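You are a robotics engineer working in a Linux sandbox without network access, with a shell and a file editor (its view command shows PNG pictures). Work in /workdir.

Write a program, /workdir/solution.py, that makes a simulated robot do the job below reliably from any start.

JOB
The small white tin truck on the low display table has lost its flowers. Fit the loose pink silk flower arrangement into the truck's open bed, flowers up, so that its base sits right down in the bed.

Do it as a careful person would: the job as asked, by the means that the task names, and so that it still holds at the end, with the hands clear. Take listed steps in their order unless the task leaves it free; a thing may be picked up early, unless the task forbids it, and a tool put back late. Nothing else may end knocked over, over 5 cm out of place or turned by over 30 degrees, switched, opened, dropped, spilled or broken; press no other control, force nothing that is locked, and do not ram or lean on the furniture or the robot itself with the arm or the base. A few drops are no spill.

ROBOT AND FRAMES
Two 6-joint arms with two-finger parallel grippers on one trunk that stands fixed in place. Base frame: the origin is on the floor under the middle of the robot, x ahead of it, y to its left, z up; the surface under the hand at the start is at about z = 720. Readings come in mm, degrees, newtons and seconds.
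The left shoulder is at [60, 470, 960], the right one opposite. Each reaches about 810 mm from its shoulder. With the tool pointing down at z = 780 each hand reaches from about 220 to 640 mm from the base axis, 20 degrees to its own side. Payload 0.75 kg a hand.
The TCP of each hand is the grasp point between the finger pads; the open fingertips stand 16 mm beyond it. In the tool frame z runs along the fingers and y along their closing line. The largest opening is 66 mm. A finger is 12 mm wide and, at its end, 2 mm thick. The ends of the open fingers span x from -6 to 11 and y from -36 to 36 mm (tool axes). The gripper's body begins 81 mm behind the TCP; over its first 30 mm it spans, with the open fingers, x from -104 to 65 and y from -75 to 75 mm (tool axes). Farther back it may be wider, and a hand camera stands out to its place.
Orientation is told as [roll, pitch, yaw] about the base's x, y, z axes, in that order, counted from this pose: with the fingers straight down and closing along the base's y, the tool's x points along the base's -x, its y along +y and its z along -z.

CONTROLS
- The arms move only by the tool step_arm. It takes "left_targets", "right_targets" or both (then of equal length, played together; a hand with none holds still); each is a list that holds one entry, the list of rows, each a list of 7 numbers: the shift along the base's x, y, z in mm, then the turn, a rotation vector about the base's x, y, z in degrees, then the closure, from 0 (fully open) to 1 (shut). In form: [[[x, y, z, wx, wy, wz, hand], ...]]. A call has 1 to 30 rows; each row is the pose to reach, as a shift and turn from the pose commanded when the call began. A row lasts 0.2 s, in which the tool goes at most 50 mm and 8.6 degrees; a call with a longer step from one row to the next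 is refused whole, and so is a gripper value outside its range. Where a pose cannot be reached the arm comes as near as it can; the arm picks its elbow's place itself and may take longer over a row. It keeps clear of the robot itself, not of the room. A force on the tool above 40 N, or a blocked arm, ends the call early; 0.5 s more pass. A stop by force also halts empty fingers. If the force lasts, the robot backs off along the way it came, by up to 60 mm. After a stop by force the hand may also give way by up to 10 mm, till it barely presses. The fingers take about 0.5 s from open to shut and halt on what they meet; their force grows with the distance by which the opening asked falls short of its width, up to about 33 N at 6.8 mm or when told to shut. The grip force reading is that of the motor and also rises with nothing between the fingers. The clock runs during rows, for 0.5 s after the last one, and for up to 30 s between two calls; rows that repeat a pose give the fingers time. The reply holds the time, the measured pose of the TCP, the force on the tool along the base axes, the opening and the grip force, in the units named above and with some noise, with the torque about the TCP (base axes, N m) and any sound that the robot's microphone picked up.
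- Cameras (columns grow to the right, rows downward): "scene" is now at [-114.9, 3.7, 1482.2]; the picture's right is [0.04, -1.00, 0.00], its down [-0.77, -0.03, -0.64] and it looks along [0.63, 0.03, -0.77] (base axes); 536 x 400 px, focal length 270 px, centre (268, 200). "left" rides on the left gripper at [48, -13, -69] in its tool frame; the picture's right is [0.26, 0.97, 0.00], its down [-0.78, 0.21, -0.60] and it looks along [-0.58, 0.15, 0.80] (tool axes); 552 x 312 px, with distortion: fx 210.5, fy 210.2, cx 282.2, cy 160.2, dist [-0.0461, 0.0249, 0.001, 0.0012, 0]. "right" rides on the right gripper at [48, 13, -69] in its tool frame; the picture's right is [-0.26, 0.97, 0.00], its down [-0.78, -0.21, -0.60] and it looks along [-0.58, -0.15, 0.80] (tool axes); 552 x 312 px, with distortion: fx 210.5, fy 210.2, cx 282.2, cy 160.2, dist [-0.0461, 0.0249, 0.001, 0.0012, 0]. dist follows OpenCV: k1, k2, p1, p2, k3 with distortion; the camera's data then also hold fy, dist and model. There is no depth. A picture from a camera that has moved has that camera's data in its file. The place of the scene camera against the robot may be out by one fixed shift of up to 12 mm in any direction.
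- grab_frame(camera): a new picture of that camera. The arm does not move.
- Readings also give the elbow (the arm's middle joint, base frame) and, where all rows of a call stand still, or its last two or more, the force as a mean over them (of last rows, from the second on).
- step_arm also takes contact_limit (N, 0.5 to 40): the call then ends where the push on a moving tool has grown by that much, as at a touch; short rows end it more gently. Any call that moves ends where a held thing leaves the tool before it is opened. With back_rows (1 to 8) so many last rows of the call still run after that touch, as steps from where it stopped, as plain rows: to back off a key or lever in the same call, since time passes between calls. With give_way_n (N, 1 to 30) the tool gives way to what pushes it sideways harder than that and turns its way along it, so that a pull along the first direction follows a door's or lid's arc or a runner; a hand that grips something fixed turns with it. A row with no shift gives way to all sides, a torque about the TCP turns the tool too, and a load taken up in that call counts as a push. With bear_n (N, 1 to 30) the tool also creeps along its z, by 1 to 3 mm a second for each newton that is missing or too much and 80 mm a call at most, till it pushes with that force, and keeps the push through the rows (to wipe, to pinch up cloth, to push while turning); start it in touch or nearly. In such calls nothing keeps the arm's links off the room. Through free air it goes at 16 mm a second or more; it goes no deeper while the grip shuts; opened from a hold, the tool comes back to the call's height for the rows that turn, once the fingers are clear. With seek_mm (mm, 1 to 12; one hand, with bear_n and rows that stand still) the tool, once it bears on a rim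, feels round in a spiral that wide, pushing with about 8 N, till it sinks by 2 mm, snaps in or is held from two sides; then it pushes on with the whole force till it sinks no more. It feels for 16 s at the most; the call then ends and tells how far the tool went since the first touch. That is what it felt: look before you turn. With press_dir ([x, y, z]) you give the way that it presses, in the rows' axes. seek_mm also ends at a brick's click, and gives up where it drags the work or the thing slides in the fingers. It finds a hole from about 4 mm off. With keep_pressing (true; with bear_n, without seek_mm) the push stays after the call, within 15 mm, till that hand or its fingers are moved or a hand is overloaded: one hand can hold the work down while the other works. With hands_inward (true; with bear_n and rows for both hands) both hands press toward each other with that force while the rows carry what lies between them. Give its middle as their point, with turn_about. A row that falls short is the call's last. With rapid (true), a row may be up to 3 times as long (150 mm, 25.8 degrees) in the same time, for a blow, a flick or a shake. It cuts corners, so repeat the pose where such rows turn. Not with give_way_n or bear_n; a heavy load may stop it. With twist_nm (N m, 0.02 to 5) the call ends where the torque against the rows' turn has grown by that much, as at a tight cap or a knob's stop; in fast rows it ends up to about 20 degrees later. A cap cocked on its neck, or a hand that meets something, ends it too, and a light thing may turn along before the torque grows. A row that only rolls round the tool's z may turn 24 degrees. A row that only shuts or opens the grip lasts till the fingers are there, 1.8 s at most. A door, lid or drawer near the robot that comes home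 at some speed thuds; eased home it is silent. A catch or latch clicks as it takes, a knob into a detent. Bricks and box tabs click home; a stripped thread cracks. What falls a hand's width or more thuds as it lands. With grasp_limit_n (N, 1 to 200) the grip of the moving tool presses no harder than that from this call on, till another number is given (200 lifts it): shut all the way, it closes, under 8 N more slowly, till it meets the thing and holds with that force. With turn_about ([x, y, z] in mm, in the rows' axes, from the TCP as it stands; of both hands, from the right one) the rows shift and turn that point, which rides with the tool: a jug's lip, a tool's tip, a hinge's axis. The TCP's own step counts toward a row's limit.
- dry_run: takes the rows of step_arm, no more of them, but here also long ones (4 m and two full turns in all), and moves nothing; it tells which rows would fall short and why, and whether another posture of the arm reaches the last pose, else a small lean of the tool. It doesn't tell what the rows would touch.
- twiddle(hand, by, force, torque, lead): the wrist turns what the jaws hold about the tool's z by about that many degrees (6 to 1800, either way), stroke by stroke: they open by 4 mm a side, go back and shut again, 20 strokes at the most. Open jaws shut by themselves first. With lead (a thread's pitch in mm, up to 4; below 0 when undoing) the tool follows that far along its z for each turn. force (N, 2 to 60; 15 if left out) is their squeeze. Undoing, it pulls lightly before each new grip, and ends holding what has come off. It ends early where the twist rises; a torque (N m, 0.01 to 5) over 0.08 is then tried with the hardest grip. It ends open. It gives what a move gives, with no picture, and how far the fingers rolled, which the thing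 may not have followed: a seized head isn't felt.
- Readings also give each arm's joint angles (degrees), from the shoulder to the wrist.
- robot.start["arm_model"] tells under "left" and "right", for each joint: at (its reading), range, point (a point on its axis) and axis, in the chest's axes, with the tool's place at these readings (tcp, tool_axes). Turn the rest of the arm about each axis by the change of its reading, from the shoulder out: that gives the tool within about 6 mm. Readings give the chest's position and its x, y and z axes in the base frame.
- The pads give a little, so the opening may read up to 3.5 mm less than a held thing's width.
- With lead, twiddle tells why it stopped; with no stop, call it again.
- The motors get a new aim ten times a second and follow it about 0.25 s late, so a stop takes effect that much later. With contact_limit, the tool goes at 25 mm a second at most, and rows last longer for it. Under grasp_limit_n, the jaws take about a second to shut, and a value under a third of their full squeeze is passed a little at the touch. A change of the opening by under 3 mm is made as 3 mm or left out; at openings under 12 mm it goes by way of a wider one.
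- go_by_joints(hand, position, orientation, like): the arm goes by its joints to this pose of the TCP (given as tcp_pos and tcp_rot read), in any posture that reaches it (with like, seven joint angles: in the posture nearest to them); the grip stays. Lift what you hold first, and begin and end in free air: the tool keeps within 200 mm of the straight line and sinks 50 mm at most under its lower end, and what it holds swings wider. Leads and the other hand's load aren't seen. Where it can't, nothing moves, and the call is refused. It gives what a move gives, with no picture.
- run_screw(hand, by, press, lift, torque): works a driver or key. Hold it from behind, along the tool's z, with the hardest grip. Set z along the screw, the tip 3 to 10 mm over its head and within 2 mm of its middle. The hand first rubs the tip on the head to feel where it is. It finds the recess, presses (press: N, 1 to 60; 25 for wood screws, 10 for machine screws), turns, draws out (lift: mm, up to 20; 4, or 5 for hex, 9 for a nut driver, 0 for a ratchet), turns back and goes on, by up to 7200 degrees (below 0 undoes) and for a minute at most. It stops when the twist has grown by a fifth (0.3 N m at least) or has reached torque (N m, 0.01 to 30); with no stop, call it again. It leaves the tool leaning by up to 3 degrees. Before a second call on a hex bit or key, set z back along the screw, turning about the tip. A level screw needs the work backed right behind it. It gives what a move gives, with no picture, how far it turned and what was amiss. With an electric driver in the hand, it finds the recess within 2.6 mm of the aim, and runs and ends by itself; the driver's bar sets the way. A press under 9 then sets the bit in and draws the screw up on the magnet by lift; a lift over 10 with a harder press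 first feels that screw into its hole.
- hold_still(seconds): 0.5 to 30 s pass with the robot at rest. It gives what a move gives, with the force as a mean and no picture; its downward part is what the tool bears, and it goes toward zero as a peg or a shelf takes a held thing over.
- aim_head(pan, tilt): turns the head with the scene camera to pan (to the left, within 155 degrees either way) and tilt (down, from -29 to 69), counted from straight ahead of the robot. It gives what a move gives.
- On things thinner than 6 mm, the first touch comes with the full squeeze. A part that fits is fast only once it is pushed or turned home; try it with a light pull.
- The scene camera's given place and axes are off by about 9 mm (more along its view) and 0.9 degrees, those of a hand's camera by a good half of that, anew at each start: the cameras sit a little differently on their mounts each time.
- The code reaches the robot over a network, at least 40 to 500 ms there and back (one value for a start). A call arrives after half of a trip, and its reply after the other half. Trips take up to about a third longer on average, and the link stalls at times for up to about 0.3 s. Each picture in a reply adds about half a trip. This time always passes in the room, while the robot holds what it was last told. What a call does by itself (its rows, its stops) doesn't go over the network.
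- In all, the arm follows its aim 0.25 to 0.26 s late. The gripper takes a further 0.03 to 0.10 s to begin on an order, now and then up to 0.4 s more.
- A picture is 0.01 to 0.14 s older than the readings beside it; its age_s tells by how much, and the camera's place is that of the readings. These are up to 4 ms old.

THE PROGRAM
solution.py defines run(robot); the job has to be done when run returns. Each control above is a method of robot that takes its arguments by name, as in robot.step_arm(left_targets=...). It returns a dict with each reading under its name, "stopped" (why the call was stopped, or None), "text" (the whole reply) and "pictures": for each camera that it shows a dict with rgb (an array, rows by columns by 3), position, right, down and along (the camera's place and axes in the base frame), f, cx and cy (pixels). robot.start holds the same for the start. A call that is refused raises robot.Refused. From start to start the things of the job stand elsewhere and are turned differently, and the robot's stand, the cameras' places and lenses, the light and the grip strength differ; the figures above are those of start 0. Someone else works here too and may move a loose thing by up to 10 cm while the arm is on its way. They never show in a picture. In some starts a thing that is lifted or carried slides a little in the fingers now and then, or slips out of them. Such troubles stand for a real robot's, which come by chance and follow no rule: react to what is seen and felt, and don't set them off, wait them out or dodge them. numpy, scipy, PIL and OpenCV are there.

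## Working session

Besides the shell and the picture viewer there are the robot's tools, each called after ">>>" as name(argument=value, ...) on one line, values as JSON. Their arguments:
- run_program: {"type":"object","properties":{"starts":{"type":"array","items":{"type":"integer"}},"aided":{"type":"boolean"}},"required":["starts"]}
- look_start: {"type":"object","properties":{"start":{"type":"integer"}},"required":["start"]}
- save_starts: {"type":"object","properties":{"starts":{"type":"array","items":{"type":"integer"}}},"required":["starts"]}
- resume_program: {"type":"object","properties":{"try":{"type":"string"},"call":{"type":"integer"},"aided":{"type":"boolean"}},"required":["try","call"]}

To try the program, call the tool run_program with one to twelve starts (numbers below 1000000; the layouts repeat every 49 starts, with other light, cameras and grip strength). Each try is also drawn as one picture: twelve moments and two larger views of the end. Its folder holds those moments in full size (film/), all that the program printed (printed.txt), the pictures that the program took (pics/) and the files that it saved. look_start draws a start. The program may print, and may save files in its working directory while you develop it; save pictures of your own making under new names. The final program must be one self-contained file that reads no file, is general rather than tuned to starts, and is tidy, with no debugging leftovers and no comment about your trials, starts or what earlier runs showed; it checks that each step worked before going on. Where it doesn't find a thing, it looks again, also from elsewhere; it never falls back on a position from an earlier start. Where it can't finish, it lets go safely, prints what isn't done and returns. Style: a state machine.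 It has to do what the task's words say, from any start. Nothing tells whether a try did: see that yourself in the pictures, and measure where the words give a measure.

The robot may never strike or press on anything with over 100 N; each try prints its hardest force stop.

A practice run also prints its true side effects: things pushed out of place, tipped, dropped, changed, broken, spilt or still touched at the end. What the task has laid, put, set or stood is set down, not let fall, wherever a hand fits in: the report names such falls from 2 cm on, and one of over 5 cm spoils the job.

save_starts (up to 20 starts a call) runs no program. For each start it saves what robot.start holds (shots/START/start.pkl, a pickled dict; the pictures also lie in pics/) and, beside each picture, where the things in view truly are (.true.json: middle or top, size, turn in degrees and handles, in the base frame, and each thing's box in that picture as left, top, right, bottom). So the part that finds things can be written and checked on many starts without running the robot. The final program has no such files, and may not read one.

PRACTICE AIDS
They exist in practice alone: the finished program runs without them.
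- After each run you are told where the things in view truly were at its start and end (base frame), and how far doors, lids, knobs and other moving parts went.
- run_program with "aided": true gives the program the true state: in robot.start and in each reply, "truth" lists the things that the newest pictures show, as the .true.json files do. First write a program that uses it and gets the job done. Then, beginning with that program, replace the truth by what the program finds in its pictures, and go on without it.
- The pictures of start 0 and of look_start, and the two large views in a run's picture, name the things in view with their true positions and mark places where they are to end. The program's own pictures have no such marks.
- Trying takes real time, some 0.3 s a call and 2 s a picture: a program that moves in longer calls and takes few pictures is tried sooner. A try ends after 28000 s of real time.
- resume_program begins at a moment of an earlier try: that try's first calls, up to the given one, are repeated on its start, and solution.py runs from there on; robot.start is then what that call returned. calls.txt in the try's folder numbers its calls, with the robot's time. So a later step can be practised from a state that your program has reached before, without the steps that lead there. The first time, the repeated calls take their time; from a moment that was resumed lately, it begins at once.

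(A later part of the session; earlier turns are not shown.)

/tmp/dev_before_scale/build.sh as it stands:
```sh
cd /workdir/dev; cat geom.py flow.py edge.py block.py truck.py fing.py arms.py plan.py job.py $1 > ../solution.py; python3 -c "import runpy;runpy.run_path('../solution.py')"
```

```bash
cd /workdir/dev; cat flow.py edge.py block.py truck.py fing.py | cut -c1-220
```

```text
# ---------------------------------------------------------------- the flower arrangement
# Its frame: origin under the middle of the block, x along the block toward the end that has no flowers.

BLOCK = np.array([107.0, 72.0, 59.0])
FLOWER_MIDDLE = np.array([-12.0, 0.0, 99.0])
# The dark centre of each blossom: its place, and the way it faces.
BLOSSOMS = np.array([
    [-79.7, -0.5, 93.4, -0.8, -0.2, 0.6], [-73.2, 0.5, 115.9, -0.1, 0.8, -0.6],
    [-73.1, -11.0, 105.8, -0.7, -0.1, 0.7], [-71.2, -44.6, 78.7, -0.7, -0.2, 0.7],
    [-70.0, 39.8, 82.8, -0.8, 0.3, 0.5], [-69.2, -23.0, 94.7, -0.5, -0.7, 0.5],
    [-68.0, 13.8, 93.6, -0.2, 0.8, 0.5], [-66.2, 3.6, 108.8, -0.1, 0.5, 0.8],
    [-61.2, -27.1, 105.0, 0.2, -0.8, 0.5], [-59.6, -54.0, 80.5, -0.5, -0.7, 0.6],
    [-59.1, 37.8, 90.3, 0.2, 0.7, 0.7], [-57.1, -43.1, 88.2, -0.5, -0.2, 0.9],
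    [-55.4, -19.0, 105.9, -0.1, -0.2, 1.0], [-53.6, 49.7, 84.7, -0.1, 0.8, 0.6],
    [-50.6, -36.7, 90.7, -0.2, -0.3, 0.9], [-50.0, -1.2, 109.0, 0.1, -0.2, 1.0],
    [-47.3, -25.1, 103.5, 0.1, -0.5, 0.8], [-45.0, -50.5, 72.6, 0.6, -0.8, 0.1],
    [-20.3, -46.5, 85.5, -0.5, -0.8, 0.3], [-19.9, 69.2, 87.0, 0.0, 0.9, 0.4],
    [-18.1, 41.0, 104.3, -0.1, 0.3, 1.0], [-13.0, -42.8, 96.6, -0.2, -0.2, 0.9],
    [-4.8, -56.2, 83.3, 0.3, -0.9, 0.4], [0.1, -49.5, 93.9, 0.6, -0.6, 0.6],
    [2.2, -37.4, 95.6, 0.2, -0.7, 0.7], [3.7, 45.3, 103.4, 0.9, 0.2, 0.2],
    [12.0, -46.3, 94.5, 0.1, -0.6, 0.8], [13.8, -53.1, 88.3, 0.1, -0.5, 0.9],
    [20.6, -64.6, 84.6, 0.6, -0.8, 0.3], [21.5, 42.7, 95.4, 0.0, 0.5, 0.9],
    [23.6, -60.6, 65.9, -0.5, -0.9, -0.2], [29.4, 30.3, 102.5, 0.3, 0.3, 0.9],
    [29.9, -59.3, 81.9, 0.2, -0.8, 0.5], [33.4, -45.3, 90.2, 0.4, 0.1, 0.9],
    [39.1, -50.7, 67.5, 0.9, -0.3, 0.3], [39.5, 38.9, 102.4, 0.2, 0.0, 1.0],
    [43.5, 48.7, 93.2, 0.4, 0.7, 0.6], [43.5, 23.1, 96.7, 0.8, -0.3, 0.5],
    [50.7, 34.8, 94.5, 0.5, -0.1, 0.9], [51.3, 37.7, 78.5, 0.9, -0.1, 0.3],
])


def find_dots(view, radius):
    """Pixels of small dark red spots that have lighter petals all round at that radius."""
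    green = blur(view.rgb[..., 1], max(0.5, 0.22 * radius))
    dip = blur(green, 0.5 * radius) - green
    tint = blur(view.rgb, 0.3 * radius)
    peaks = (dip == cv2.dilate(dip, np.ones((3, 3)))) & (dip > 0.015 * green) & (tint[..., 0] > 1.15 * tint[..., 1])
    rows, cols = np.nonzero(peaks[1:-1, 1:-1])
    pixels = np.c_[cols, rows] + 1.0
    for axis, step in enumerate(np.eye(2)):
        before, here, after = (sample(dip, pixels.round() + k * step) for k in (-1, 0, 1))
        pixels[:, axis] += np.clip(0.5 * (before - after) / (before - 2 * here + after - 1e-6), -0.49, 0.49)
    angles = np.arange(16) * np.pi / 8
    ring = sample(green, pixels[:, None] + radius * np.c_[np.cos(angles), np.sin(angles)])
    centre = sample(green, pixels)
    rise = ring.min(1) - centre
    return pixels[(rise > 0.03 * (centre + 15)) & (rise > 0.25 * (np.median(ring, 1) - centre))]


def dots_near(view, middle):
    radius = np.clip(2.6 * view.focal / max(view.depth(middle), 1), 2.4, 7)
    return find_dots(view, radius)


def facing_blossoms(view, frame):
    places = carry(frame, BLOSSOMS[:, :3])
    facing = (unit(view.eye - places) * unit(BLOSSOMS[:, 3:] @ frame[:3, :3].T)).sum(1) > 0.35
    return BLOSSOMS[facing & view.shows(view.project(places), 4) & (view.depth(places) > 30), :3]


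def match_blossoms(view, dots, frame, gate):
    places = facing_blossoms(view, frame)
    if not len(places) or not len(dots):
        return places[:0], dots[:0]
    gaps = size(view.project(carry(frame, places))[:, None] - dots, axis=2)
    near = gaps.min(1) < gate
    return places[near], dots[gaps.argmin(1)[near]]


def blossom_score(view, dots, frame):
    """How well the blossoms agree with the dots: about 1 for each."""
    places, pixels = match_blossoms(view, dots, frame, 1.2)
    return np.exp(-(size(view.project(carry(frame, places)) - pixels, axis=1) / 0.9) ** 2).sum()


def adjust(frame, pivot, misfit, spread, scale):
    """Robustly move a pose so that misfit(pose), in pixels, gets small; spread is how far it may be off."""
    about = frame @ pose(pivot)
    moved = lambda step: about @ pose(step[:3], step[3:]) @ pose(-pivot)
    step = np.zeros(6)
    for _ in range(4):
        error = misfit(moved(step))
        slope = np.array([misfit(moved(step + 0.01 * way)) - error for way in np.eye(6)]).T / 0.01
        weight = 1 / (scale ** 2 + error ** 2)
        stiffness = 1 / np.square(spread)
        step = step - np.linalg.solve(slope.T * weight @ slope + np.diag(stiffness),
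                                      slope.T * weight @ error + stiffness * step)
    return moved(step)


def fit_blossoms(view, dots, frame, gates=(4, 3, 2, 1.5, 1.2)):
    """Refine the arrangement's pose; also gives its score."""
    for gate in gates:
        places, pixels = match_blossoms(view, dots, frame, gate)
        if len(places) < 4:
            return frame, 0.0
        frame = adjust(frame, FLOWER_MIDDLE, lambda f: (view.project(carry(f, places)) - pixels).ravel(),
                       [12, 12, 12, 4, 4, 4], 0.3 * gate)
    return frame, blossom_score(view, dots, frame)


def locate_flowers(view, near, reach):
    """The pose of the upright arrangement whose flowers lie within reach of near, and its agreement."""
    dots = dots_near(view, near)
    dots = dots[size(view.at_height(dots, near[2]) - near, axis=1) < reach + 90] if len(dots) else dots
    if len(dots) < 6:
        return None, 0.0
    guesses = []
    for yaw, rise in itertools.product(range(0, 360, 4), (-14, 0, 14)):
        frame = upright(near + [0, 0, rise], yaw) @ pose(-FLOWER_MIDDLE)
        places = carry(frame, BLOSSOMS[:, :3])
        places = places[(unit(view.eye - places) * (BLOSSOMS[:, 3:] @ frame[:3, :3].T)).sum(1) > 0.5]
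        rays = view.rays(dots)
        hits = view.eye + rays * ((places[:, None, 2:] - view.eye[2]) / np.minimum(rays[:, 2:], -1e-3))
        shifts = (hits - places[:, None])[..., :2].reshape(-1, 2)
        bins = np.arange(-reach, reach + 1, 1.5)
        votes = blur(np.histogram2d(*shifts.T, bins=(bins, bins))[0], 1.2)
        best = np.unravel_index(votes.argmax(), votes.shape)
        guesses.append((votes.max(), shifted(frame, [*(bins[list(best)] + 0.75), 0])))
    guesses.sort(key=lambda guess: -guess[0])
    return max((fit_blossoms(view, dots, frame) for _, frame in guesses[:12]), key=lambda fit: fit[1])


def search_flowers(view, table):
    """The place within the arms' reach where the picture is most densely pink, if there is one."""
    white = np.median(view.rgb[view.grey >= np.percentile(view.grey, 85)], axis=0)
    red, green, blue = np.moveaxis(np.log(blur(view.rgb, 0.8) / white + 0.05), -1, 0)
    pink = (red - green > 0.13) & (red - green < 0.55) & (green - blue < 0.7 * (red - green)) & (red > -1.6)
    places = np.moveaxis(np.mgrid[150:750:6, -750:750:6, :1], 0, -1)[:, :, 0] + [0, 0, table + 90]
    pixels = view.project(places)
    density = blur(sample(pink.astype(np.float32), pixels) * view.shows(pixels) * (view.depth(places) > 30), 6)
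    density[size(places[..., :2], axis=2) > 750] = 0
    return places.reshape(-1, 3)[density.argmax()] if density.max() > 0.38 else None


# ---------------------------------------------------------------- edge models

# Kinds of edge: lighter on the left of the way it runs; a thin dark line; any change.
STEP, SEAM, CORNER = range(3)


class Edges:
    """Points on a thing's edges. One shows if its face looks at the camera and the face behind it doesn't."""

    def __init__(self, chains, spacing):
        rows = []
        for kind, face, behind, corners in chains:
            corners = np.array(corners, float)
            for a, b in zip(corners[:-1], corners[1:]):
                count = max(1, round(size(b - a) / spacing))
                rows += [[kind, *(a + (k + 0.5) / count * (b - a)), *unit(b - a), *face, *behind] for k in range(count)]
        rows = np.array(rows)
        self.kinds = rows[:, 0].astype(int)
        self.points, self.tangents, self.faces, self.behind = np.split(rows[:, 1:], 4, axis=1)

    def seen(self, view, frame):
        """The indices of the points that show, their pixels, and the step to the left of each edge."""
        sight = unit(carry(inverse(frame), view.eye) - self.points)
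        points = carry(frame, self.points)
        pixels, normals = across(view, points, self.tangents @ frame[:3, :3].T)
        shown = (((sight * self.faces).sum(1) > 0.25) & ((sight * self.behind).sum(1) <= 0)
                 & (np.abs((sight * self.tangents).sum(1)) < 0.95) & (view.depth(points) > 30) & view.shows(pixels, 4))
        return np.flatnonzero(shown), pixels[shown], normals[shown]


def across(view, points, tangents):
    """The pixels of points on lines, and the unit step to the left of each line in the picture."""
    pixels = view.project(points)
    way = unit(view.project(points + tangents) - pixels)
    return pixels, np.stack([way[..., 1], -way[..., 0]], -1)


def snap(view, kinds, pixels, normals, reach):
    """The pixel near each of these where the picture has that kind of edge, and whether it is distinct."""
    steps = np.arange(-reach - 3, reach + 3.01, 0.5)
    line = pixels[:, None] + steps[:, None] * normals[:, None]
    along = normals[:, None, ::-1] * [1, -1]
    profile = sum(sample(view.grey, line + k * along) for k in (-1.2, 0, 1.2)) / 3
    rise = gaussian_filter1d(profile, 1.2, order=1) * 6
    dip = gaussian_filter1d(profile - profile.mean(1, keepdims=True), 1.8, order=2) * 16
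    response = np.choose(kinds[:, None], [rise, dip, np.abs(rise)])[:, 5:-5]
    steps = steps[5:-5]
    before, here, after = response[:, :-2], response[:, 1:-1], response[:, 2:]
    peaks = np.where((here >= before) & (here > after), here, 0)
    best = np.arange(len(pixels)), (peaks * np.exp(-0.5 * (steps[1:-1] / reach) ** 2)).argmax(1)
    between = 0.25 * (before - after)[best] / np.minimum((before - 2 * here + after)[best], -1e-6)
    offset = steps[1:-1][best[1]] + np.clip(between, -0.25, 0.25)
    return pixels + normals * offset[:, None], peaks[best] > 4


def match_edges(view, edges, frame, reach, lowest=0):
    """A function that gives a pose's misfit to the edges found near this pose, and how many should show."""
    index, pixels, normals = edges.seen(view, frame)
    found, distinct = snap(view, edges.kinds[index], pixels, normals, reach)
    distinct &= carry(frame, edges.points[index])[:, 2] > lowest
    points, found, normals = edges.points[index[distinct]], found[distinct], normals[distinct]
    return lambda f: ((view.project(carry(f, points)) - found) * normals).sum(1), len(index)


def agreement(error):
    return np.exp(-(error / 0.7) ** 2).sum()


def slide_edges(view, edges, guesses, reach, stride):
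    """Slide each guessed pose over the picture to where its edges run the picture's way; best first."""
    spread = 0.6 * stride + 0.4
    gx, gy = slopes(view.grey, 0.7)
    field = blur(np.dstack([gx * gx - gy * gy, 2 * gx * gy]), spread) / (blur(gx * gx + gy * gy, spread) + 2)[..., None]
    field = np.pad(field, ((reach, reach), (reach, reach), (0, 0))).astype(np.float32)
    windows = sliding_window_view(field, (2 * reach + 1, 2 * reach + 1), (0, 1))[..., ::stride, ::stride]
    ranked = []
    for frame in guesses:
        index, pixels, normals = edges.seen(view, frame)
        if len(index) < 20:
            continue
        ways = np.c_[normals[:, 0] ** 2 - normals[:, 1] ** 2, 2 * normals.prod(1)]
        cols, rows = pixels.round().astype(int).T
        votes = np.tensordot(ways.astype(np.float32), windows[rows, cols], 2) / np.sqrt(len(index))
        shift = np.array(np.unravel_index(votes.argmax(), votes.shape))[::-1] * stride - reach
        ranked.append((votes.max(), frame, pixels.mean(0), shift))
    ranked.sort(key=lambda entry: -entry[0])
    for _, frame, pixel, shift in ranked:
        before, after = view.rays([pixel, pixel + shift])
        yield shifted(frame, (after - before) * view.depth(carry(frame, edges.points.mean(0))))


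# ---------------------------------------------------------------- the arrangement, seen from the side

def block_outline(half_length, half_width):
    """Each side's bottom edge, and its upright edges where the next side is turned away."""
    chains = []
    for quarter in range(4):
        side = upright(np.zeros(3), 90 * quarter)
        out, half = (half_width, half_length) if quarter % 2 else (half_length, half_width)
        face, left = side[:3, 0], side[:3, 1]
        chains += [(STEP, face, (0, 0, -1), carry(side, [(out, half - 5, 0), (out, 5 - half, 0)])),
                   (STEP, face, -left, carry(side, [(out, -half, 4), (out, -half, 40)])),
                   (STEP, face, left, carry(side, [(out, half, 40), (out, half, 4)]))]
    return Edges(chains, 3)


BLOCK_OUTLINE = block_outline(53.4, 35.6)
OUTLINE_WEIGHT = 0.3                # what an edge point counts for beside a blossom


def fit_block(view, dots, frame, rim):
    """Refine the arrangement's pose by its blossoms and by its block's outline above the rim's height."""
    for reach in (2.5, 2, 1.5, 1.2):
        outline_misfit, _ = match_edges(view, BLOCK_OUTLINE, frame, reach, lowest=rim + 4)
        places, pixels = match_blossoms(view, dots, frame, reach)
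        misfit = lambda f: np.r_[(view.project(carry(f, places)) - pixels).ravel(), OUTLINE_WEIGHT * outline_misfit(f)]
        frame = adjust(frame, FLOWER_MIDDLE, misfit, [10, 10, 10, 4, 4, 4], 0.25 * reach)
    return frame, blossom_score(view, dots, frame) + 0.03 * agreement(outline_misfit(frame))


def slide_blossoms(view, dots, guesses, reach):
    """Slide each guessed pose over the picture to where most blossoms fall on dots; best first."""
    ranked = []
    for frame in guesses:
        pixels = view.project(carry(frame, facing_blossoms(view, frame)))
        shifts = (dots - pixels[:, None]).reshape(-1, 2)
        shifts = shifts[size(shifts, axis=1) < reach]
        if len(shifts):
            kinship = np.exp(-(size(shifts - shifts[:, None], axis=2) / 1.6) ** 2)
            votes = kinship.sum(1)
            ranked.append((votes.max(), frame, pixels.mean(0), kinship[votes.argmax()] @ shifts / votes.max()))
    ranked.sort(key=lambda entry: -entry[0])
    for _, frame, pixel, shift in ranked:
        before, after = view.rays([pixel, pixel + shift])
        yield shifted(frame, (after - before) * view.depth(carry(frame, FLOWER_MIDDLE)))


def locate_hanging(view, frame, rim):
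    """Look for the arrangement near this pose; it may have swung about its fern."""
    dots = dots_near(view, carry(frame, FLOWER_MIDDLE))
    sight = carry(frame, FLOWER_MIDDLE) - view.eye
    turns = itertools.product((-3, 0, 3), (-3, 0, 3, 6, 9, 12), (-6, -3, 0, 3, 6))
    guesses = (shifted(frame @ pose(FERN, turn) @ pose(-FERN), farther * sight)
               for turn in turns for farther in (-0.03, 0, 0.03))
    slid = itertools.islice(slide_blossoms(view, dots, guesses, 25), 12)
    return max((fit_block(view, dots, guess, rim) for guess in slid), key=lambda fit: fit[1], default=(None, 0.0))


# ---------------------------------------------------------------- the truck
# Its frame: origin on the table under the middle of the bed, x toward the cab.

BED_FLOOR, ARCH_TOP, BED_RIM = 31.0, 74.5, 87.0
REAR_AXLE = -8.7
TRUCK_MIDDLE = np.array([50.0, 0.0, 70.0])
UP, RIGHT, REAR, NONE = (0, 0, 1), (0, -1, 0), (-1, 0, 0), (0, 0, 0)


def wheel(x):
    angles = np.radians(np.arange(60, -241, -25))
    return np.c_[x + 18 * np.cos(angles), np.full(len(angles), -60), 27 + 18 * np.sin(angles)]


def with_left_side(chains):
    mirror = np.array([1, -1, 1])
    return [(kind, face * side, NONE, (corners * side)[::side[1]])
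            for kind, face, corners in chains for side in (np.abs(mirror), mirror)]


TRUCK_MARKS = with_left_side([
    (STEP, UP, [(42, -39.6, 86.7), (-56.7, -39.6, 86.7), (-56.7, 0, 86.7)]),           # rim
    (STEP, RIGHT, wheel(REAR_AXLE)), (STEP, RIGHT, wheel(177.6)),
    (STEP, RIGHT, [(120, -39.5, 97.8), (69, -39.5, 97.8)]),                             # window
    (STEP, RIGHT, [(67.9, -42, 100), (67.9, -42, 135.1), (112, -42, 135.1)]),
    (SEAM, RIGHT, [(57.9, -42, 34), (57.9, -42, 83)]),                                  # door
    (SEAM, RIGHT, [(134, -42, 60), (134, -42, 94)]),
    (SEAM, RIGHT, [(75, -43.4, 84.3), (88, -43.4, 84.3)]),
    (SEAM, RIGHT, [(152, -38.7, 82.4), (198, -38.7, 82.4)]),                            # hood
    (STEP, RIGHT, [(40, -61.7, 24.6), (135, -61.7, 24.6)]),                             # running board
    (SEAM, REAR, [(56.7, 0, 135.5), (56.7, -38, 135.5)]),                               # cab
    (CORNER, REAR, [(56.7, -41.8, 93), (56.7, -41.8, 130)]),
    (STEP, REAR, [(-59.3, 0, 70.1), (-59.3, -15, 70.1), (-59.3, -15, 61.5)]),           # price label
    (SEAM, REAR, [(-59.3, 0, 54.1), (-59.3, -11, 54.1)]),
    (STEP, REAR, [(-59.3, 0, 27), (-59.3, -40, 27)]),                                   # tailgate
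    (CORNER, REAR, [(-59.3, -42.3, 45), (-59.3, -42.3, 83)]),
])
TRUCK_TOP = with_left_side([
    (CORNER, UP, [(-45, -62, 53), (28, -62, 53)]), (CORNER, UP, [(148, -62, 53), (212, -62, 53)]),   # fenders
    (CORNER, UP, [(60, 0, 143), (60, -40, 143), (117, -40, 143), (117, 0, 143)]),                    # roof
])
TRUCK = Edges(TRUCK_MARKS, 4)
TRUCK_ROUGHLY = Edges(TRUCK_MARKS + TRUCK_TOP, 12)


def fit_truck(view, frame, reaches=(4, 3, 2, 1.5)):
    """Refine the truck's pose; also gives how many more of its edge points agree than would by chance."""
    for reach in reaches:
        misfit, count = match_edges(view, TRUCK, frame, reach)
        frame = adjust(frame, TRUCK_MIDDLE, misfit, [10, 10, 10, 3, 3, 3], 0.3 * reach)
    return frame, agreement(misfit(frame)) - 0.35 * count


def best_truck(view, guesses, reach, stride):
    slid = itertools.islice(slide_edges(view, TRUCK_ROUGHLY, guesses, reach, stride), 10)
    fits = [fit_truck(view, frame) for frame in slid]
    if not fits:
        return None, 0.0
    return fit_truck(view, max(fits, key=lambda fit: fit[1])[0], (2, 1.5))


def search_truck(view, table):
    """Look for the truck in the whole picture, wherever an arm could reach it."""
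    height, width = view.grey.shape
    pixels = np.mgrid[20:width:40, 20:height:40].reshape(2, -1).T
    places = view.at_height(pixels, table + TRUCK_MIDDLE[2])
    places = places[(places[:, 0] > 200) & (size(places[:, :2], axis=1) < 750)]
    guesses = (upright(place, yaw) @ pose(-TRUCK_MIDDLE) for place in places for yaw in range(-180, 180, 9))
    return best_truck(view, guesses, 22, 2)


def locate_truck(view, frame):
    """Look for the truck near this pose."""
    middle = carry(frame, TRUCK_MIDDLE)
    sight = middle - view.eye
    guesses = (pose(middle + farther * sight, roll * unit(sight)) @ upright(np.zeros(3), yaw) @ pose(-middle) @ frame
               for farther in (-0.1, -0.05, 0, 0.05, 0.1) for roll in (-5, 0, 5) for yaw in (-10, -5, 0, 5, 10))
    return best_truck(view, guesses, 48, 2)


def track_truck(view, frame):
    """Like locate_truck, but quick where the truck is nearly where it is expected."""
    fit = fit_truck(view, frame, (3, 2, 1.5))
    if fit[1] < 70:
        fit = max(fit, best_truck(view, [frame], 30, 2), key=lambda fit: fit[1])
    return fit if fit[1] >= 70 else max(fit, locate_truck(view, frame), key=lambda fit: fit[1])


# ---------------------------------------------------------------- the fingers in the hand's picture

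# Outline of an open finger's end in the tool frame; the other finger is its mirror image in y.
FINGER = np.array([[13.6, 41.4, -5.0], [10.7, 32.2, 12.2], [0.9, 31.9, 11.7], [-5.2, 33.6, -5.0]])


def outline(corners, count=10):
    """Points along a chain of corners, and the chain's direction at each."""
    along = np.linspace(0.15, 0.85, count)[:, None]
    points = [a + along * (b - a) for a, b in zip(corners[:-1], corners[1:])]
    return np.concatenate(points), np.repeat(unit(np.diff(corners, axis=0)), count, axis=0)


def snap_to_steps(image, pixels, normals, reach):
    """The strongest rise of brightness along each normal: its pixel and its height."""
    steps = np.arange(-reach - 1.5, reach + 1.51, 0.25)
    profile = sample(image, pixels[:, None] + steps[:, None] * normals[:, None])
    rise, steps = profile[:, 6:] - profile[:, :-6], steps[3:-3]
    top = rise.max(1, keepdims=True)
    weight = np.maximum(rise - 0.6 * top, 0) * (np.abs(steps - steps[rise.argmax(1), None]) < 1.6) + 1e-9
    return pixels + normals * ((weight * steps).sum(1) / weight.sum(1))[:, None], top[:, 0]


def calibrate_mount(picture, mount):
    """The camera's pose in the tool frame, from the open fingers' outline, and the share of it that is seen."""
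    view = View(picture, mount)
    sides = outline(FINGER[::-1]), outline(FINGER * [1, -1, 1])
    points, tangents = (np.concatenate(part) for part in zip(*sides))
    shifts = np.array(list(itertools.product(np.arange(-18, 18.1, 1.2), repeat=3)))
    pixels, normals = across(view, points + shifts[:, None], tangents)
    contrast = sample(view.log_grey, pixels + 2 * normals) - sample(view.log_grey, pixels - 2 * normals)
    tool = pose(shifts[np.clip(contrast, -0.3, 0.6).sum(1).argmax()])
    for reach in (3, 2):
        pixels, normals = across(view, carry(tool, points), tangents)
        found, rise = snap_to_steps(view.rgb.mean(2), pixels, normals, reach)
        clear = rise > 10
        misfit = lambda f: ((view.project(carry(f, points)) - found) * normals).sum(1)[clear]
        tool = adjust(tool, np.zeros(3), misfit, [5, 5, 5, 0.1, 0.1, 0.1], 0.5)
    return inverse(tool) @ mount, np.sum(np.abs(misfit(tool)) < 1) / len(points)
```

```bash
cd /workdir/dev; cat spy.py summ.py mock.py tail.sh tr.sh; sh build.sh spy.py; python3 mock.py 0 10 1
```

```text
import pickle as _pickle, time as _time, functools as _ft
_run = run
_LOG = []; _STATE = ['']; _JOB = []; _OUT = []
_TRACE = None
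_MOVES = []
def _say(*a): print(*a, end=' ', file=_TRACE, flush=True)
def _f(x, n=1): return '[' + ' '.join(('%.' + str(n) + 'f') % v for v in x) + ']'
def _six(F): return step_between(np.eye(4), F)
def _tr(truth):
    out = {}
    for t in truth or []:
        if 'flower arr' in t['name']: out['F'] = t
        if t['name'].endswith('truck bed'): out['B'] = t
        if t['name'] == 'small tin truck': out['T'] = t
    return out
class _Robot:
    def __init__(s, r): s.r = r; s.start = r.start; s.Refused = r.Refused; s.last = r.start
    def __getattr__(s, name):
        def call(**kw):
            s.last = getattr(s.r, name)(**kw)
            if s.last.get('stopped'): _say('[STOP: %s]' % s.last['stopped'][:90])
            return s.last
        return call
_look = Body.look
def _spy_look(self, camera):
    v = _look(self, camera); r = self.robot.last; t = _tr(r.get('truth')); j = _JOB[-1]
    snap = dict(hand=j.hand, truck=j.truck, truck_for=dict(j.truck_for), flowers=j.flowers, grip=j.grip, spot=j.spot,
                tools={h: j.body.tool(h) for h in HANDS}, bias=dict(j.body.bias), mount=dict(j.body.mount))
    _LOG.append(dict(tag=_STATE[0], cam=camera, pic=r['pictures'][camera], frame=v.frame, truth=t, job=snap, time=self.reading.get('time_s'),
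                     read={k: x for k, x in self.reading.items() if k not in ('pictures', 'text', 'arm_model', 'truth')}))
    _say('#%d%s' % (len(_LOG) - 1, camera[0]))
    return v
Body.look = _spy_look
def _truth():
    t = _LOG[-1]['truth']
    if 'F' not in t: return ''
    f = t['F']
    if 'B' not in t: return 'true %s y%d t%d' % (_f(f['centre'], 0), f['yaw'], f['tilt'])
    B = t['B']
    return 'true %s y%d t%d B%s' % (_f(carry(inverse(upright([*B['top'][:2], 720], B['yaw'])), f['centre']) - [3, 0, 73], 0), f['yaw'] - B['yaw'], f['tilt'], _f([*B['top'], B['yaw']], 0))
_init = Job.__init__
def _spy_init(self, robot): _init(self, robot); _JOB.append(self)
Job.__init__ = _spy_init
def _wrap_state(name):
    fn = getattr(Job, name)
    @_ft.wraps(fn)
    def w(self):
        _STATE[0] = name; _say('\n%s@%.0f' % (name, self.body.reading.get('time_s', 0)))
        nxt = fn(self)
        if name == 'choose': p = self.plan; _say(p.hand, p.into_bed, round(yaw_of(p.grip @ DOWN)), round(tilt_of(p.grip @ DOWN)))
        if name in ('look', 'approach'): _say(_truth())
        if name in ('lift', 'carry_over'): _say('gap', self.body.gap(self.hand))
        return nxt
    setattr(Job, name, w)
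for _n in [n for n in vars(Job) if not n.startswith('_')][[n for n in vars(Job) if not n.startswith('_')].index('survey'):]: _wrap_state(_n)
def _wrap_score(name, tag):
    fn = globals()[name]
    def w(*a, **k):
        r = fn(*a, **k); _say('%s%.0f' % (tag, r[1]) if tag == 'T' else '%s%.1f' % (tag, r[1])); return r
    globals()[name] = w
for _n, _t in (('track_truck', 'T'), ('locate_hanging', 'H'), ('locate_flowers', 'F')): _wrap_score(_n, _t)
_wb = Job.watch_bed
def _spy_wb(self, *expected):
    try: _wb(self, *expected)
    except Lost:
        _say('UNSEEN', _truth(), 'g%.1f' % self.body.gap(PLACER)); raise
    t = _LOG[-1]['truth']; _LOG[-1]['seen'] = self.seen
    _say(_f(_six(self.seen)), 'RL' + _f(side_heights(self.seen), 0))
    if 'F' in t and 'B' in t:
        B = t['B']; c = carry(inverse(upright([*B['top'][:2], 720], B['yaw'])), t['F']['centre'])
        _say('true', _f(c - self.seen[:3, :3] @ [2.9, -.2, 73], 0), 'B' + _f([*B['top'][:2], B['yaw']], 0))
    _say('g%.1f' % self.body.gap(PLACER), '\n   ')
_ng = Job.nudge
def _spy_ng(self, *stops):
    _say('>%.0f,%.0f,%.1f' % stops[-1][:3]); _ng(self, *stops)
Job.nudge = _spy_ng
Job.watch_bed = _spy_wb
_sf = Body.set_fingers
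def _spy_sf(self, hand, closure):
    if closure == AJAR: _say('g%.1f>' % self.gap(hand))
    _sf(self, hand, closure)
    if closure == SHUT: _say('gap %.1f' % self.gap(hand))
Body.set_fingers = _spy_sf
_mv = Body.move
def _spy_mv(self, paths, **k):
    before = {h: (self.tool_read(h), self.lead[h].copy(), self.reading[h + '_ft_force']) for h in paths}
    ok = _mv(self, paths, **k)
    for h in paths:
        _MOVES.append(dict(state=_STATE[0], hand=h, start=before[h][0], lead0=before[h][1], goals=[turned(g, self.bias[h].T) for g in paths[h]], end=self.tool_read(h), lead1=self.lead[h].copy(), ok=ok,
                           f0=before[h][2], f1=self.reading[h + '_ft_force'], gap=self.gap(h), k=k, time=self.reading['time_s']))
        if _STATE[0] in _FINE and h == PLACER: _say('e' + _f(step_between(paths[h][-1], self.tool(h))[:3], 0), 'fz%.0f' % self.reading[h + '_ft_force'][2])
    return ok
_FINE = ('align', 'enter', 'tip_in', 'lean', 'wedge', 'lower', 'press')
Body.move = _spy_mv
def run(robot):
    global _TRACE
    _TRACE = open('trace.txt', 'w')
    np.set_printoptions(suppress=True, linewidth=200)
    try: _run(_Robot(robot))
    finally: _pickle.dump(_LOG, open('log.pkl', 'wb')); _pickle.dump(_MOVES, open('moves.pkl', 'wb')); print(' '.join('%s%d' % (k, v) for k, v in _JOB[-1].visits.items() if v > (2 if k in ('look', 'choose', 'approach', 'grasp', 'inspect') else 0 if k in ('recover', 'finish') else 1)) if _JOB else '')
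"""One line per start: the states and what the wedge tries did."""
import sys,re,glob,pickle
for d in sorted(glob.glob('/workdir/runs/%s_*'%sys.argv[1]),key=lambda d:int(d.split('start')[1])):
    t=open(d+'/trace.txt').read(); out=[]
    ab=dict(survey='S',sight_truck='T',look='l',choose='',approach='a',grasp='g',stage='st',lift='^',carry_over='',align='A',enter='E',tip_in='t',lean='n',wedge='W',lower='LOW',inspect='I',press='P',recover='REC',finish='OK')
    for m in re.finditer(r'\n([a-z_]+)@(\d+)(.*?)(?=\n[a-z_]+@|\Z)',t,re.S):
        n,body=m.group(1),m.group(3); x=ab.get(n,n)
        six=re.findall(r'\[(\S+) (\S+) (\S+) (\S+) (\S+) (\S+)\] RL',body); looks=len(re.findall(r'#\d+[lrs]',body))
        if n=='grasp': x+=''.join(re.findall(r'gap (\S+)',body))
        if n in('look','approach','survey','align','lean') and looks>1: x+='%d'%looks
        if n in('wedge','lower','inspect','press') and six: x+='%d(%.0f/%.0f/%.0f)'%(len(six),float(six[-1][2]),float(six[-1][3]),float(six[-1][4]))
        if 'STOP' in body: x+='!' if 'left the tool' in body else '!F'
        if 'UNSEEN' in body: x+='?'
        if x: out.append(x)
    B=re.findall(r'B\[(\d+) (-?\d+) (?:751 )?(-?\d+)\]',t)
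    print(d.split('start')[1],' '.join(out),'B',B[0] and tuple(int(b)-int(a) for a,b in zip(B[0],B[-1])) if B else '')
"""Smoke test of the state machine on a toy world (no pictures)."""
import sys,runpy,random,traceback,pickle; sys.path.insert(0,'/workdir/dev')
import numpy as np
from reach import layout
src=''.join(open(f'/workdir/dev/{f}.py').read() for f in 'geom flow edge block truck fing arms plan job'.split())
G={}; exec(compile(src,'sol','exec'),G); globals().update({k:v for k,v in G.items() if k[0]!='_'})
JOINT_PLAY*=0.01
START=pickle.load(open('/workdir/shots/0/start.pkl','rb'))
class World:
    class Refused(Exception): pass
    def __init__(s,seed,trouble):
        s.rng=np.random.default_rng(seed); s.F,s.T=layout(seed%49); s.start=START; s.p=trouble; s.held=None; s.wedge=False
        s.tool={h:pose(START[h+'_tcp_pos'],Rotation.from_euler('xyz',START[h+'_tcp_rot'],degrees=True).as_matrix())@DOWN for h in HANDS}; s.gap=dict(left=66,right=66); s.n=0
    def chance(s,p): return s.rng.random()<p*s.p
    def drop(s):
        s.held=None; R=inverse(s.T)@s.F
        if size(R[:2,3])<30: s.F=s.T@(pose([0,0,R[2,3]]) if s.wedge else pose([0,-2,68],(-9,-4,0)))
        else: s.F=upright([*s.F[:2,3],720],yaw_of(s.F))
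    def reply(s,stopped=None):
        r=dict(stopped=stopped,pictures=START['pictures'],time_s=s.n)
        for h in HANDS:
            r[h+'_tcp_pos']=s.tool[h][:3,3].copy(); r[h+'_tcp_rot']=Rotation.from_matrix((s.tool[h]@DOWN)[:3,:3]).as_euler('xyz',degrees=True); r[h+'_finger_gap']=s.gap[h]; r[h+'_ft_force']=[0,0,0]
        return r
    def step_arm(s,**k):
        s.n+=1; stop=None
        for h in HANDS:
            if h+'_targets' not in k: continue
            rows=np.array(k[h+'_targets'][0]); assert 1<=len(rows)<=30
            d=np.diff(np.r_[np.zeros((1,7)),rows],axis=0); assert size(d[:,:3],axis=1).max()<=50 and size(d[:,3:6],axis=1).max()<=8.9,d
            r=rows[-1]; T=s.tool[h]; s.tool[h]=pose(T[:3,3]+r[:3],pose(turn=r[3:6])[:3,:3]@T[:3,:3])
            tip=carry(s.tool[h],[0,0,12])
            if r[6]<1:
                if s.held and s.held[0]==h: s.drop()
                s.gap[h]=66*(1-r[6])
            elif s.gap[h]>20:
                s.gap[h]=0
                if size(tip-carry(s.F,FERN))<25 and not s.chance(.2): s.gap[h]=7 if s.chance(.2) else 8.3; s.held=h,inverse(s.tool[h])@s.F
            if s.held and s.held[0]==h:
                s.F=s.tool[h]@s.held[1]
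                if s.chance(.04): s.drop(); s.gap[h]=0; stop='left the tool'
            elif r[6]==1 and s.wedge and size(tip-carry(s.F,PUMPKIN_TOP))<25 and tip[2]<carry(s.F,PUMPKIN_TOP)[2]: s.F=s.T@pose([0,0,max(31,s.F[2,3]-735)])
        return s.reply(stop or ('force' if s.chance(.02) else None))
    def grab_frame(s,camera): return s.reply()
    def aim_head(s,**k): return s.reply()
    def hold_still(s,**k): return s.reply()
    def seen(s,*a):
        R=inverse(s.T)@s.F
        if s.held and size(R[:2,3])<30 and R[2,3]<72:
            if not s.wedge and R[2,3]<70 and not s.chance(.6): s.wedge=True
            if not s.wedge: R=pose([-1,0,72],(-2,0,0))
            elif R[2,3]<55 and s.chance(.5): R[2,3]=55
        if R[2,3]>76: s.wedge=False
        return s.T@R@pose(s.rng.normal(size=3)*.5),(3 if s.chance(.1) else 11)
import mock_stubs
def trial(seed,trouble):
    W=World(seed,trouble); mock_stubs.install(G,W); jobs=[]
    init=Job.__init__
    def keep(self,r): init(self,r); jobs.append(self)
    Job.__init__=keep
    try: G['run'](W)
    except Exception: print('CRASH',seed); traceback.print_exc()
    Job.__init__=init
    return jobs[0].visits
if __name__=='__main__':
    tot=Counter()
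    for seed in range(int(sys.argv[1]),int(sys.argv[2])): tot+=trial(seed,float(sys.argv[3]))
    print(dict(tot))
#!/bin/sh
# usage: tail.sh fromregex run...
re=$1; shift
for d in "$@"; do echo "== $d"; sed -n "/$re/,\$p" /workdir/runs/$d/trace.txt | grep -v '^ *$' | sed -E 's/ 751 / /' | cut -c1-190; done
#!/bin/sh
# usage: tr.sh regex run...
re=$1; shift
for d in "$@"; do echo "== $d"; grep -E "$re" /workdir/runs/$d/trace.txt | grep -v '^ *$' | sed -E 's/ 751 / /; s/#[0-9]+r //; s/ c\[[^]]*\]//' | cut -c1-190; done
{'survey': 11, 'sight_truck': 11, 'look': 31, 'choose': 31, 'approach': 36, 'grasp': 35, 'stage': 10, 'lift': 15, 'carry_over': 10, 'align': 10, 'enter': 27, 'tip_in': 25, 'lean': 23, 'wedge': 22, 'lower': 12, 'inspect': 20, 'finish': 10, 'recover': 5, 'press': 5}
```

>>> run_program(starts=[17,7,6,10,44,34,66,56], aided=true)

```text
start 17: the program ran to its end; ended at 142 s after 70 calls; force stops 0; side effects: none; picture: runs/041_start17/film.png
truly, at the start (base frame, mm): small silk flower arrangement middle [493.0, -231.0, 793.0], turned 173.0 degrees; third top-shelf truck bed top [517.0, 0.0, 751.0], turned 0.0 degrees; third top-shelf truck rear wheels middle [508.0, 0.0, 747.0], turned to 0.0 degrees (shut 0.0, open 360.0); small tin truck middle [605.0, 0.0, 804.0], turned 0.0 degrees
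truly, at the end (base frame, mm): small silk flower arrangement middle [525.0, 8.0, 825.0], turned -2.0 degrees; navy ceramic pumpkin middle [628.0, 418.0, 814.0], turned -93.0 degrees
truly, parts that move: third top-shelf truck rear wheels turns from 0 (shut) to 360 (open) degrees: 0 at the start, -4.8 to 16.2 on the way, 16.2 at the end; third top-shelf truck front wheels turns from 0 (shut) to 360 (open) degrees: 0 at the start, -2.6 to 18.1 on the way, 18.1 at the end
look3 choose4 approach4 grasp3 finish1

start 7: the program ran to its end; ended at 151 s after 85 calls; force stops 0; side effects: none; picture: runs/041_start7/film.png
truly, at the start (base frame, mm): small silk flower arrangement middle [397.0, -243.0, 793.0], turned -54.0 degrees; third top-shelf truck bed top [517.0, 0.0, 751.0], turned 0.0 degrees; small tin truck middle [605.0, 0.0, 804.0], turned 0.0 degrees
truly, at the end (base frame, mm): small silk flower arrangement middle [531.0, 7.0, 825.0], turned -2.0 degrees; navy ceramic pumpkin middle [628.0, 418.0, 814.0], turned -93.0 degrees
truly, parts that move: third top-shelf truck rear wheels turns from 0 (shut) to 360 (open) degrees: 0 at the start, -5.4 to 23.6 on the way, 23.6 at the end; third top-shelf truck front wheels turns from 0 (shut) to 360 (open) degrees: 0 at the start, -2.8 to 28.5 on the way, 28.5 at the end
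look3 choose3 approach3 grasp3 enter2 tip_in2 lean2 wedge2 finish1

start 6: the program ran to its end; ended at 236 s after 126 calls; force stops 0; side effects: none; picture: runs/041_start6/film.png
truly, at the start (base frame, mm): small silk flower arrangement middle [506.0, -156.0, 793.0], turned -66.0 degrees; third top-shelf truck bed top [517.0, 50.0, 751.0], turned 0.0 degrees; third top-shelf truck rear wheels middle [508.0, 50.0, 747.0], turned to 0.0 degrees (shut 0.0, open 360.0); small tin truck middle [605.0, 50.0, 804.0], turned 0.0 degrees
truly, at the end (base frame, mm): small silk flower arrangement middle [520.0, 53.0, 825.0], turned -1.0 degrees; navy ceramic pumpkin middle [628.0, 468.0, 814.0], turned -93.0 degrees
truly, parts that move: third top-shelf truck rear wheels turns from 0 (shut) to 360 (open) degrees: 0 at the start, -2.4 to 20.2 on the way, 4.8 at the end; third top-shelf truck front wheels turns from 0 (shut) to 360 (open) degrees: 0 at the start, 0 to 25 on the way, 9.6 at the end
Not done: the flowers don't sit in the truck's bed, because the truck wasn't found
survey3 sight_truck2 look3 choose3 align2 enter3 tip_in2 lean2 wedge2 recover1

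start 10: the program ran to its end; ended at 169 s after 96 calls; force stops 1, the hardest at 40 N; side effects: none; picture: runs/041_start10/film.png
truly, at the start (base frame, mm): small silk flower arrangement middle [319.0, -204.0, 793.0], turned -144.0 degrees; third top-shelf truck bed top [467.0, 0.0, 751.0], turned 0.0 degrees; third top-shelf truck rear wheels middle [458.0, 0.0, 747.0], turned to 0.0 degrees (shut 0.0, open 360.0); small tin truck middle [555.0, 0.0, 804.0], turned 0.0 degrees; boxwood sprig middle [747.0, -277.0, 740.0], turned 0.0 degrees
truly, at the end (base frame, mm): small silk flower arrangement middle [481.0, 12.0, 825.0], turned -4.0 degrees; navy ceramic pumpkin middle [578.0, 418.0, 814.0], turned -93.0 degrees
truly, parts that move: third top-shelf truck rear wheels turns from 0 (shut) to 360 (open) degrees: 0 at the start, -7.5 to 18.9 on the way, 18.1 at the end; third top-shelf truck front wheels turns from 0 (shut) to 360 (open) degrees: 0 at the start, -2.5 to 37.9 on the way, 37.2 at the end
look3 choose4 approach3 enter3 tip_in3 lean3 wedge3 inspect3 press2 finish1

start 44: the program ran to its end; ended at 207 s after 111 calls; force stops 0; side effects: none; picture: runs/041_start44/film.png
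truly, at the start (base frame, mm): small silk flower arrangement middle [313.0, -254.0, 793.0], turned -104.0 degrees; third top-shelf truck bed top [467.0, 0.0, 751.0], turned 0.0 degrees; third top-shelf truck rear wheels middle [458.0, 0.0, 747.0], turned to 0.0 degrees (shut 0.0, open 360.0); small tin truck middle [555.0, 0.0, 804.0], turned 0.0 degrees
truly, at the end (base frame, mm): small silk flower arrangement middle [478.0, 13.0, 825.0], turned -4.0 degrees; navy ceramic pumpkin middle [578.0, 418.0, 814.0], turned -93.0 degrees
truly, parts that move: third top-shelf truck rear wheels turns from 0 (shut) to 360 (open) degrees: 0 at the start, -2.3 to 22.9 on the way, 21.9 at the end; third top-shelf truck front wheels turns from 0 (shut) to 360 (open) degrees: 0 at the start, 0 to 35.2 on the way, 34.2 at the end
look3 choose3 enter6 tip_in6 lean6 wedge6 finish1

start 34: the program ran to its end; ended at 127 s after 68 calls; force stops 0; side effects: none; picture: runs/041_start34/film.png
truly, at the start (base frame, mm): small silk flower arrangement middle [331.0, -235.0, 793.0], turned 71.0 degrees; third top-shelf truck bed top [467.0, 0.0, 751.0], turned 0.0 degrees; third top-shelf truck rear wheels middle [458.0, 0.0, 747.0], turned to 0.0 degrees (shut 0.0, open 360.0); small tin truck middle [555.0, 0.0, 804.0], turned 0.0 degrees
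truly, at the end (base frame, mm): small silk flower arrangement middle [476.0, 3.0, 825.0], turned -1.0 degrees; navy ceramic pumpkin middle [578.0, 418.0, 814.0], turned -93.0 degrees
truly, parts that move: third top-shelf truck rear wheels turns from 0 (shut) to 360 (open) degrees: 0 at the start, -1.8 to 14.6 on the way, 14.6 at the end; third top-shelf truck front wheels turns from 0 (shut) to 360 (open) degrees: 0 at the start, 0 to 19.4 on the way, 19.4 at the end
look4 choose5 approach4 grasp3 stage2 finish1

start 66: the program ran to its end; ended at 139 s after 65 calls; force stops 0; side effects: none; picture: runs/041_start66/film.png
truly, at the start (base frame, mm): small silk flower arrangement middle [493.0, -231.0, 793.0], turned 173.0 degrees; third top-shelf truck bed top [517.0, 0.0, 751.0], turned 0.0 degrees; third top-shelf truck rear wheels middle [508.0, 0.0, 747.0], turned to 0.0 degrees (shut 0.0, open 360.0); small tin truck middle [605.0, 0.0, 804.0], turned 0.0 degrees
truly, at the end (base frame, mm): small silk flower arrangement middle [523.0, 5.0, 825.0], turned -1.0 degrees; navy ceramic pumpkin middle [628.0, 418.0, 814.0], turned -93.0 degrees
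truly, parts that move: third top-shelf truck rear wheels turns from 0 (shut) to 360 (open) degrees: 0 at the start, -0.5 to 11.9 on the way, 11.3 at the end; third top-shelf truck front wheels turns from 0 (shut) to 360 (open) degrees: 0 at the start, 0 to 11.4 on the way, 10.9 at the end
look3 choose3 finish1

start 56: the program ran to its end; ended at 264 s after 111 calls; force stops 0; side effects: posy is still touched; picture: runs/041_start56/film.png
truly, at the start (base frame, mm): small silk flower arrangement middle [397.0, -243.0, 793.0], turned -54.0 degrees; third top-shelf truck bed top [517.0, 0.0, 751.0], turned 0.0 degrees; third top-shelf truck rear wheels middle [508.0, 0.0, 747.0], turned to 0.0 degrees (shut 0.0, open 360.0); small tin truck middle [605.0, 0.0, 804.0], turned 0.0 degrees
truly, at the end (base frame, mm): small silk flower arrangement middle [267.0, -37.0, 794.0], turned 1.0 degrees; third top-shelf truck bed top [517.0, 0.0, 751.0], turned 0.0 degrees; navy ceramic pumpkin middle [628.0, 418.0, 814.0], turned -93.0 degrees
truly, parts that move: third top-shelf truck rear wheels turns from 0 (shut) to 360 (open) degrees: 0 at the start, 0 to 0 on the way, 0 at the end; third top-shelf truck front wheels turns from 0 (shut) to 360 (open) degrees: 0 at the start, 0 to 0 on the way, 0 at the end
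Not done: the flowers don't sit in the truck's bed, because the step 'look' keeps failing
survey3 sight_truck3 look15 choose14 approach12 grasp3 stage2 recover2
```

```bash
cd /workdir; python3 dev/summ.py 041; sh dev/tail.sh '^survey' 041_start56
```

```text
6 S T l a g8.4 st l l a g8.4 ^ A4 E A2 E t n W3(72/-1/-1) E t n2 W1(69/-1/0) LOW4(46/-0/-1) I1(47/0/-1) P1(29/-0/0) I? REC S T S6 give_up B (2, 3, -1)
7 S T l a g8.6 st l l a g21.4 a g8.5 ^ A2 E t n2 W1(75/1/-0) E t n2 W3(65/0/-0) LOW2(54/0/-2) I1(53/0/-2) P1(34/-0/1) I1(33/-1/1) OK B (11, 8, -2)
10 S T l a a g8.4 st l l a g8.5 ^ A2 E t n W3(72/0/0) E t n W2(71/-0/-1) E t n W3(63/0/-0) LOW2(50/-0/-2) I1(49/-0/-2) P1(49/0/-2) I1(48/-0/-2) P1(30/-0/-1)!F I1(30/-1/-0) OK B (11, 13, -4)
17 S T l a g8.5 st l l a g22.4 a a g8.3 ^ A2 E t n W3(63/-0/-0) LOW2(56/1/-1) I1(33/-0/-0) OK B (7, 8, -2)
34 S T l a g8.3 st l a a g8.3 st l l a g8.2 ^ A2 E t n W2(63/-0/-0) LOW1(60/0/-0) I1(29/-0/-0) OK B (7, 4, -1)
44 S T l a g8.6 st l l a g8.4 ^ A2 E t n W1(76/0/-0) E t n W1(76/-0/-0) E t n W1(76/-0/0) E t n W1(76/-0/-0) E t n W1(76/-0/-0) E t n W3(70/-0/-0) LOW3(58/0/-2) I1(57/-0/-2) P3(31/-0/-0) I1(32/-0/-0) OK B (9, 13, -4)
56 S T l a l a g8.3 st! REC S T l a g8.3 st l l a g8.3 ^ ! REC S T l l a l a l a l a l a l a l a l a give_up B (0, 0, 0)
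66 S T l a g8.4 st l l a g8.4 ^ A3 E t n W3(64/-0/-1) LOW1(63/-0/-1) I1(63/-0/-0) P1(32/-1/0) I1(32/-1/0) OK B (3, 5, -1)
== 041_start56
survey@0 #0s 
sight_truck@6 #1l #2r 
look@17 #3r F12.7 true [-123 -243 0] y-54 t0 B[517 0 0] 
choose@20 right False -19 10 
approach@20 #4r H1.0 F3.9 true [-83 -202 0] y-55 t0 B[517 0 0] 
look@27 #5r F13.4 true [-83 -202 0] y-55 t0 B[517 0 0] 
choose@34 right False -19 10 
approach@34 #6r H10.0 true [-83 -202 0] y-55 t0 B[517 0 0] 
grasp@42 gap 8.3 
stage@49 [STOP: stopped in row 6 (right hand): the held thing left the tool; the commanded pose is now the] 
recover@52 g0.0> 
survey@58 #7s 
sight_truck@62 #8l #9r 
look@72 #10r F12.9 true [-156 -172 0] y-38 t0 B[517 0 0] 
choose@76 right False -19 10 
approach@76 #11r H11.6 true [-156 -172 0] y-38 t0 B[517 0 0] 
grasp@83 gap 8.3 
stage@91 g8.3> 
look@101 #12r F15.3 true [-204 -43 0] y1 t0 B[517 0 0] 
choose@105 left True -19 20 
look@109 #13l F9.5 true [-204 -43 0] y1 t0 B[517 0 0] 
choose@113 left True -19 26 
approach@117 #14l H7.3 F7.2 true [-204 -43 0] y1 t0 B[517 0 0] 
grasp@121 gap 8.3 
lift@129 gap 8.3 
carry_over@131 [STOP: stopped in row 4 (left hand): the held thing left the tool; the commanded pose is now the ] 
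recover@133 g0.0> 
survey@138 #15s 
sight_truck@142 #16l #17r 
look@152 #18r F15.3 true [-253 -37 1] y1 t10 B[517 0 0] 
choose@156 left True -19 20 
look@160 #19l F11.6 true [-253 -37 1] y1 t10 B[517 0 0] 
choose@164 left True -19 26 
approach@168 #20l H4.2 F3.8 true [-253 -37 1] y1 t10 B[517 0 0] 
look@172 #21l F9.6 true [-253 -37 1] y1 t10 B[517 0 0] 
choose@178 left True -19 26 
approach@180 #22l H4.7 F3.9 true [-253 -37 1] y1 t10 B[517 0 0] 
look@185 #23l F10.8 true [-253 -37 1] y1 t10 B[517 0 0] 
choose@190 left True -19 26 
approach@193 #24l H4.0 F3.3 true [-253 -37 1] y1 t10 B[517 0 0] 
look@197 #25l F9.7 true [-253 -37 1] y1 t10 B[517 0 0] 
choose@203 left True -19 26 
approach@205 #26l H4.8 F3.9 true [-253 -37 1] y1 t10 B[517 0 0] 
look@209 #27l F10.5 true [-253 -37 1] y1 t10 B[517 0 0] 
choose@215 left True -19 26 
approach@217 #28l H3.8 F3.9 true [-253 -37 1] y1 t10 B[517 0 0] 
look@221 #29l F12.4 true [-253 -37 1] y1 t10 B[517 0 0] 
choose@227 left True -19 26 
approach@229 #30l H3.9 F3.6 true [-253 -37 1] y1 t10 B[517 0 0] 
look@233 #31l F10.8 true [-253 -37 1] y1 t10 B[517 0 0] 
choose@239 left True -19 26 
approach@241 #32l H4.0 F3.8 true [-253 -37 1] y1 t10 B[517 0 0] 
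look@246 #33l F9.8 true [-253 -37 1] y1 t10 B[517 0 0] 
choose@251 left True -19 26 
approach@253 #34l H4.8 F4.0 true [-253 -37 1] y1 t10 B[517 0 0] 
give_up@258 
```

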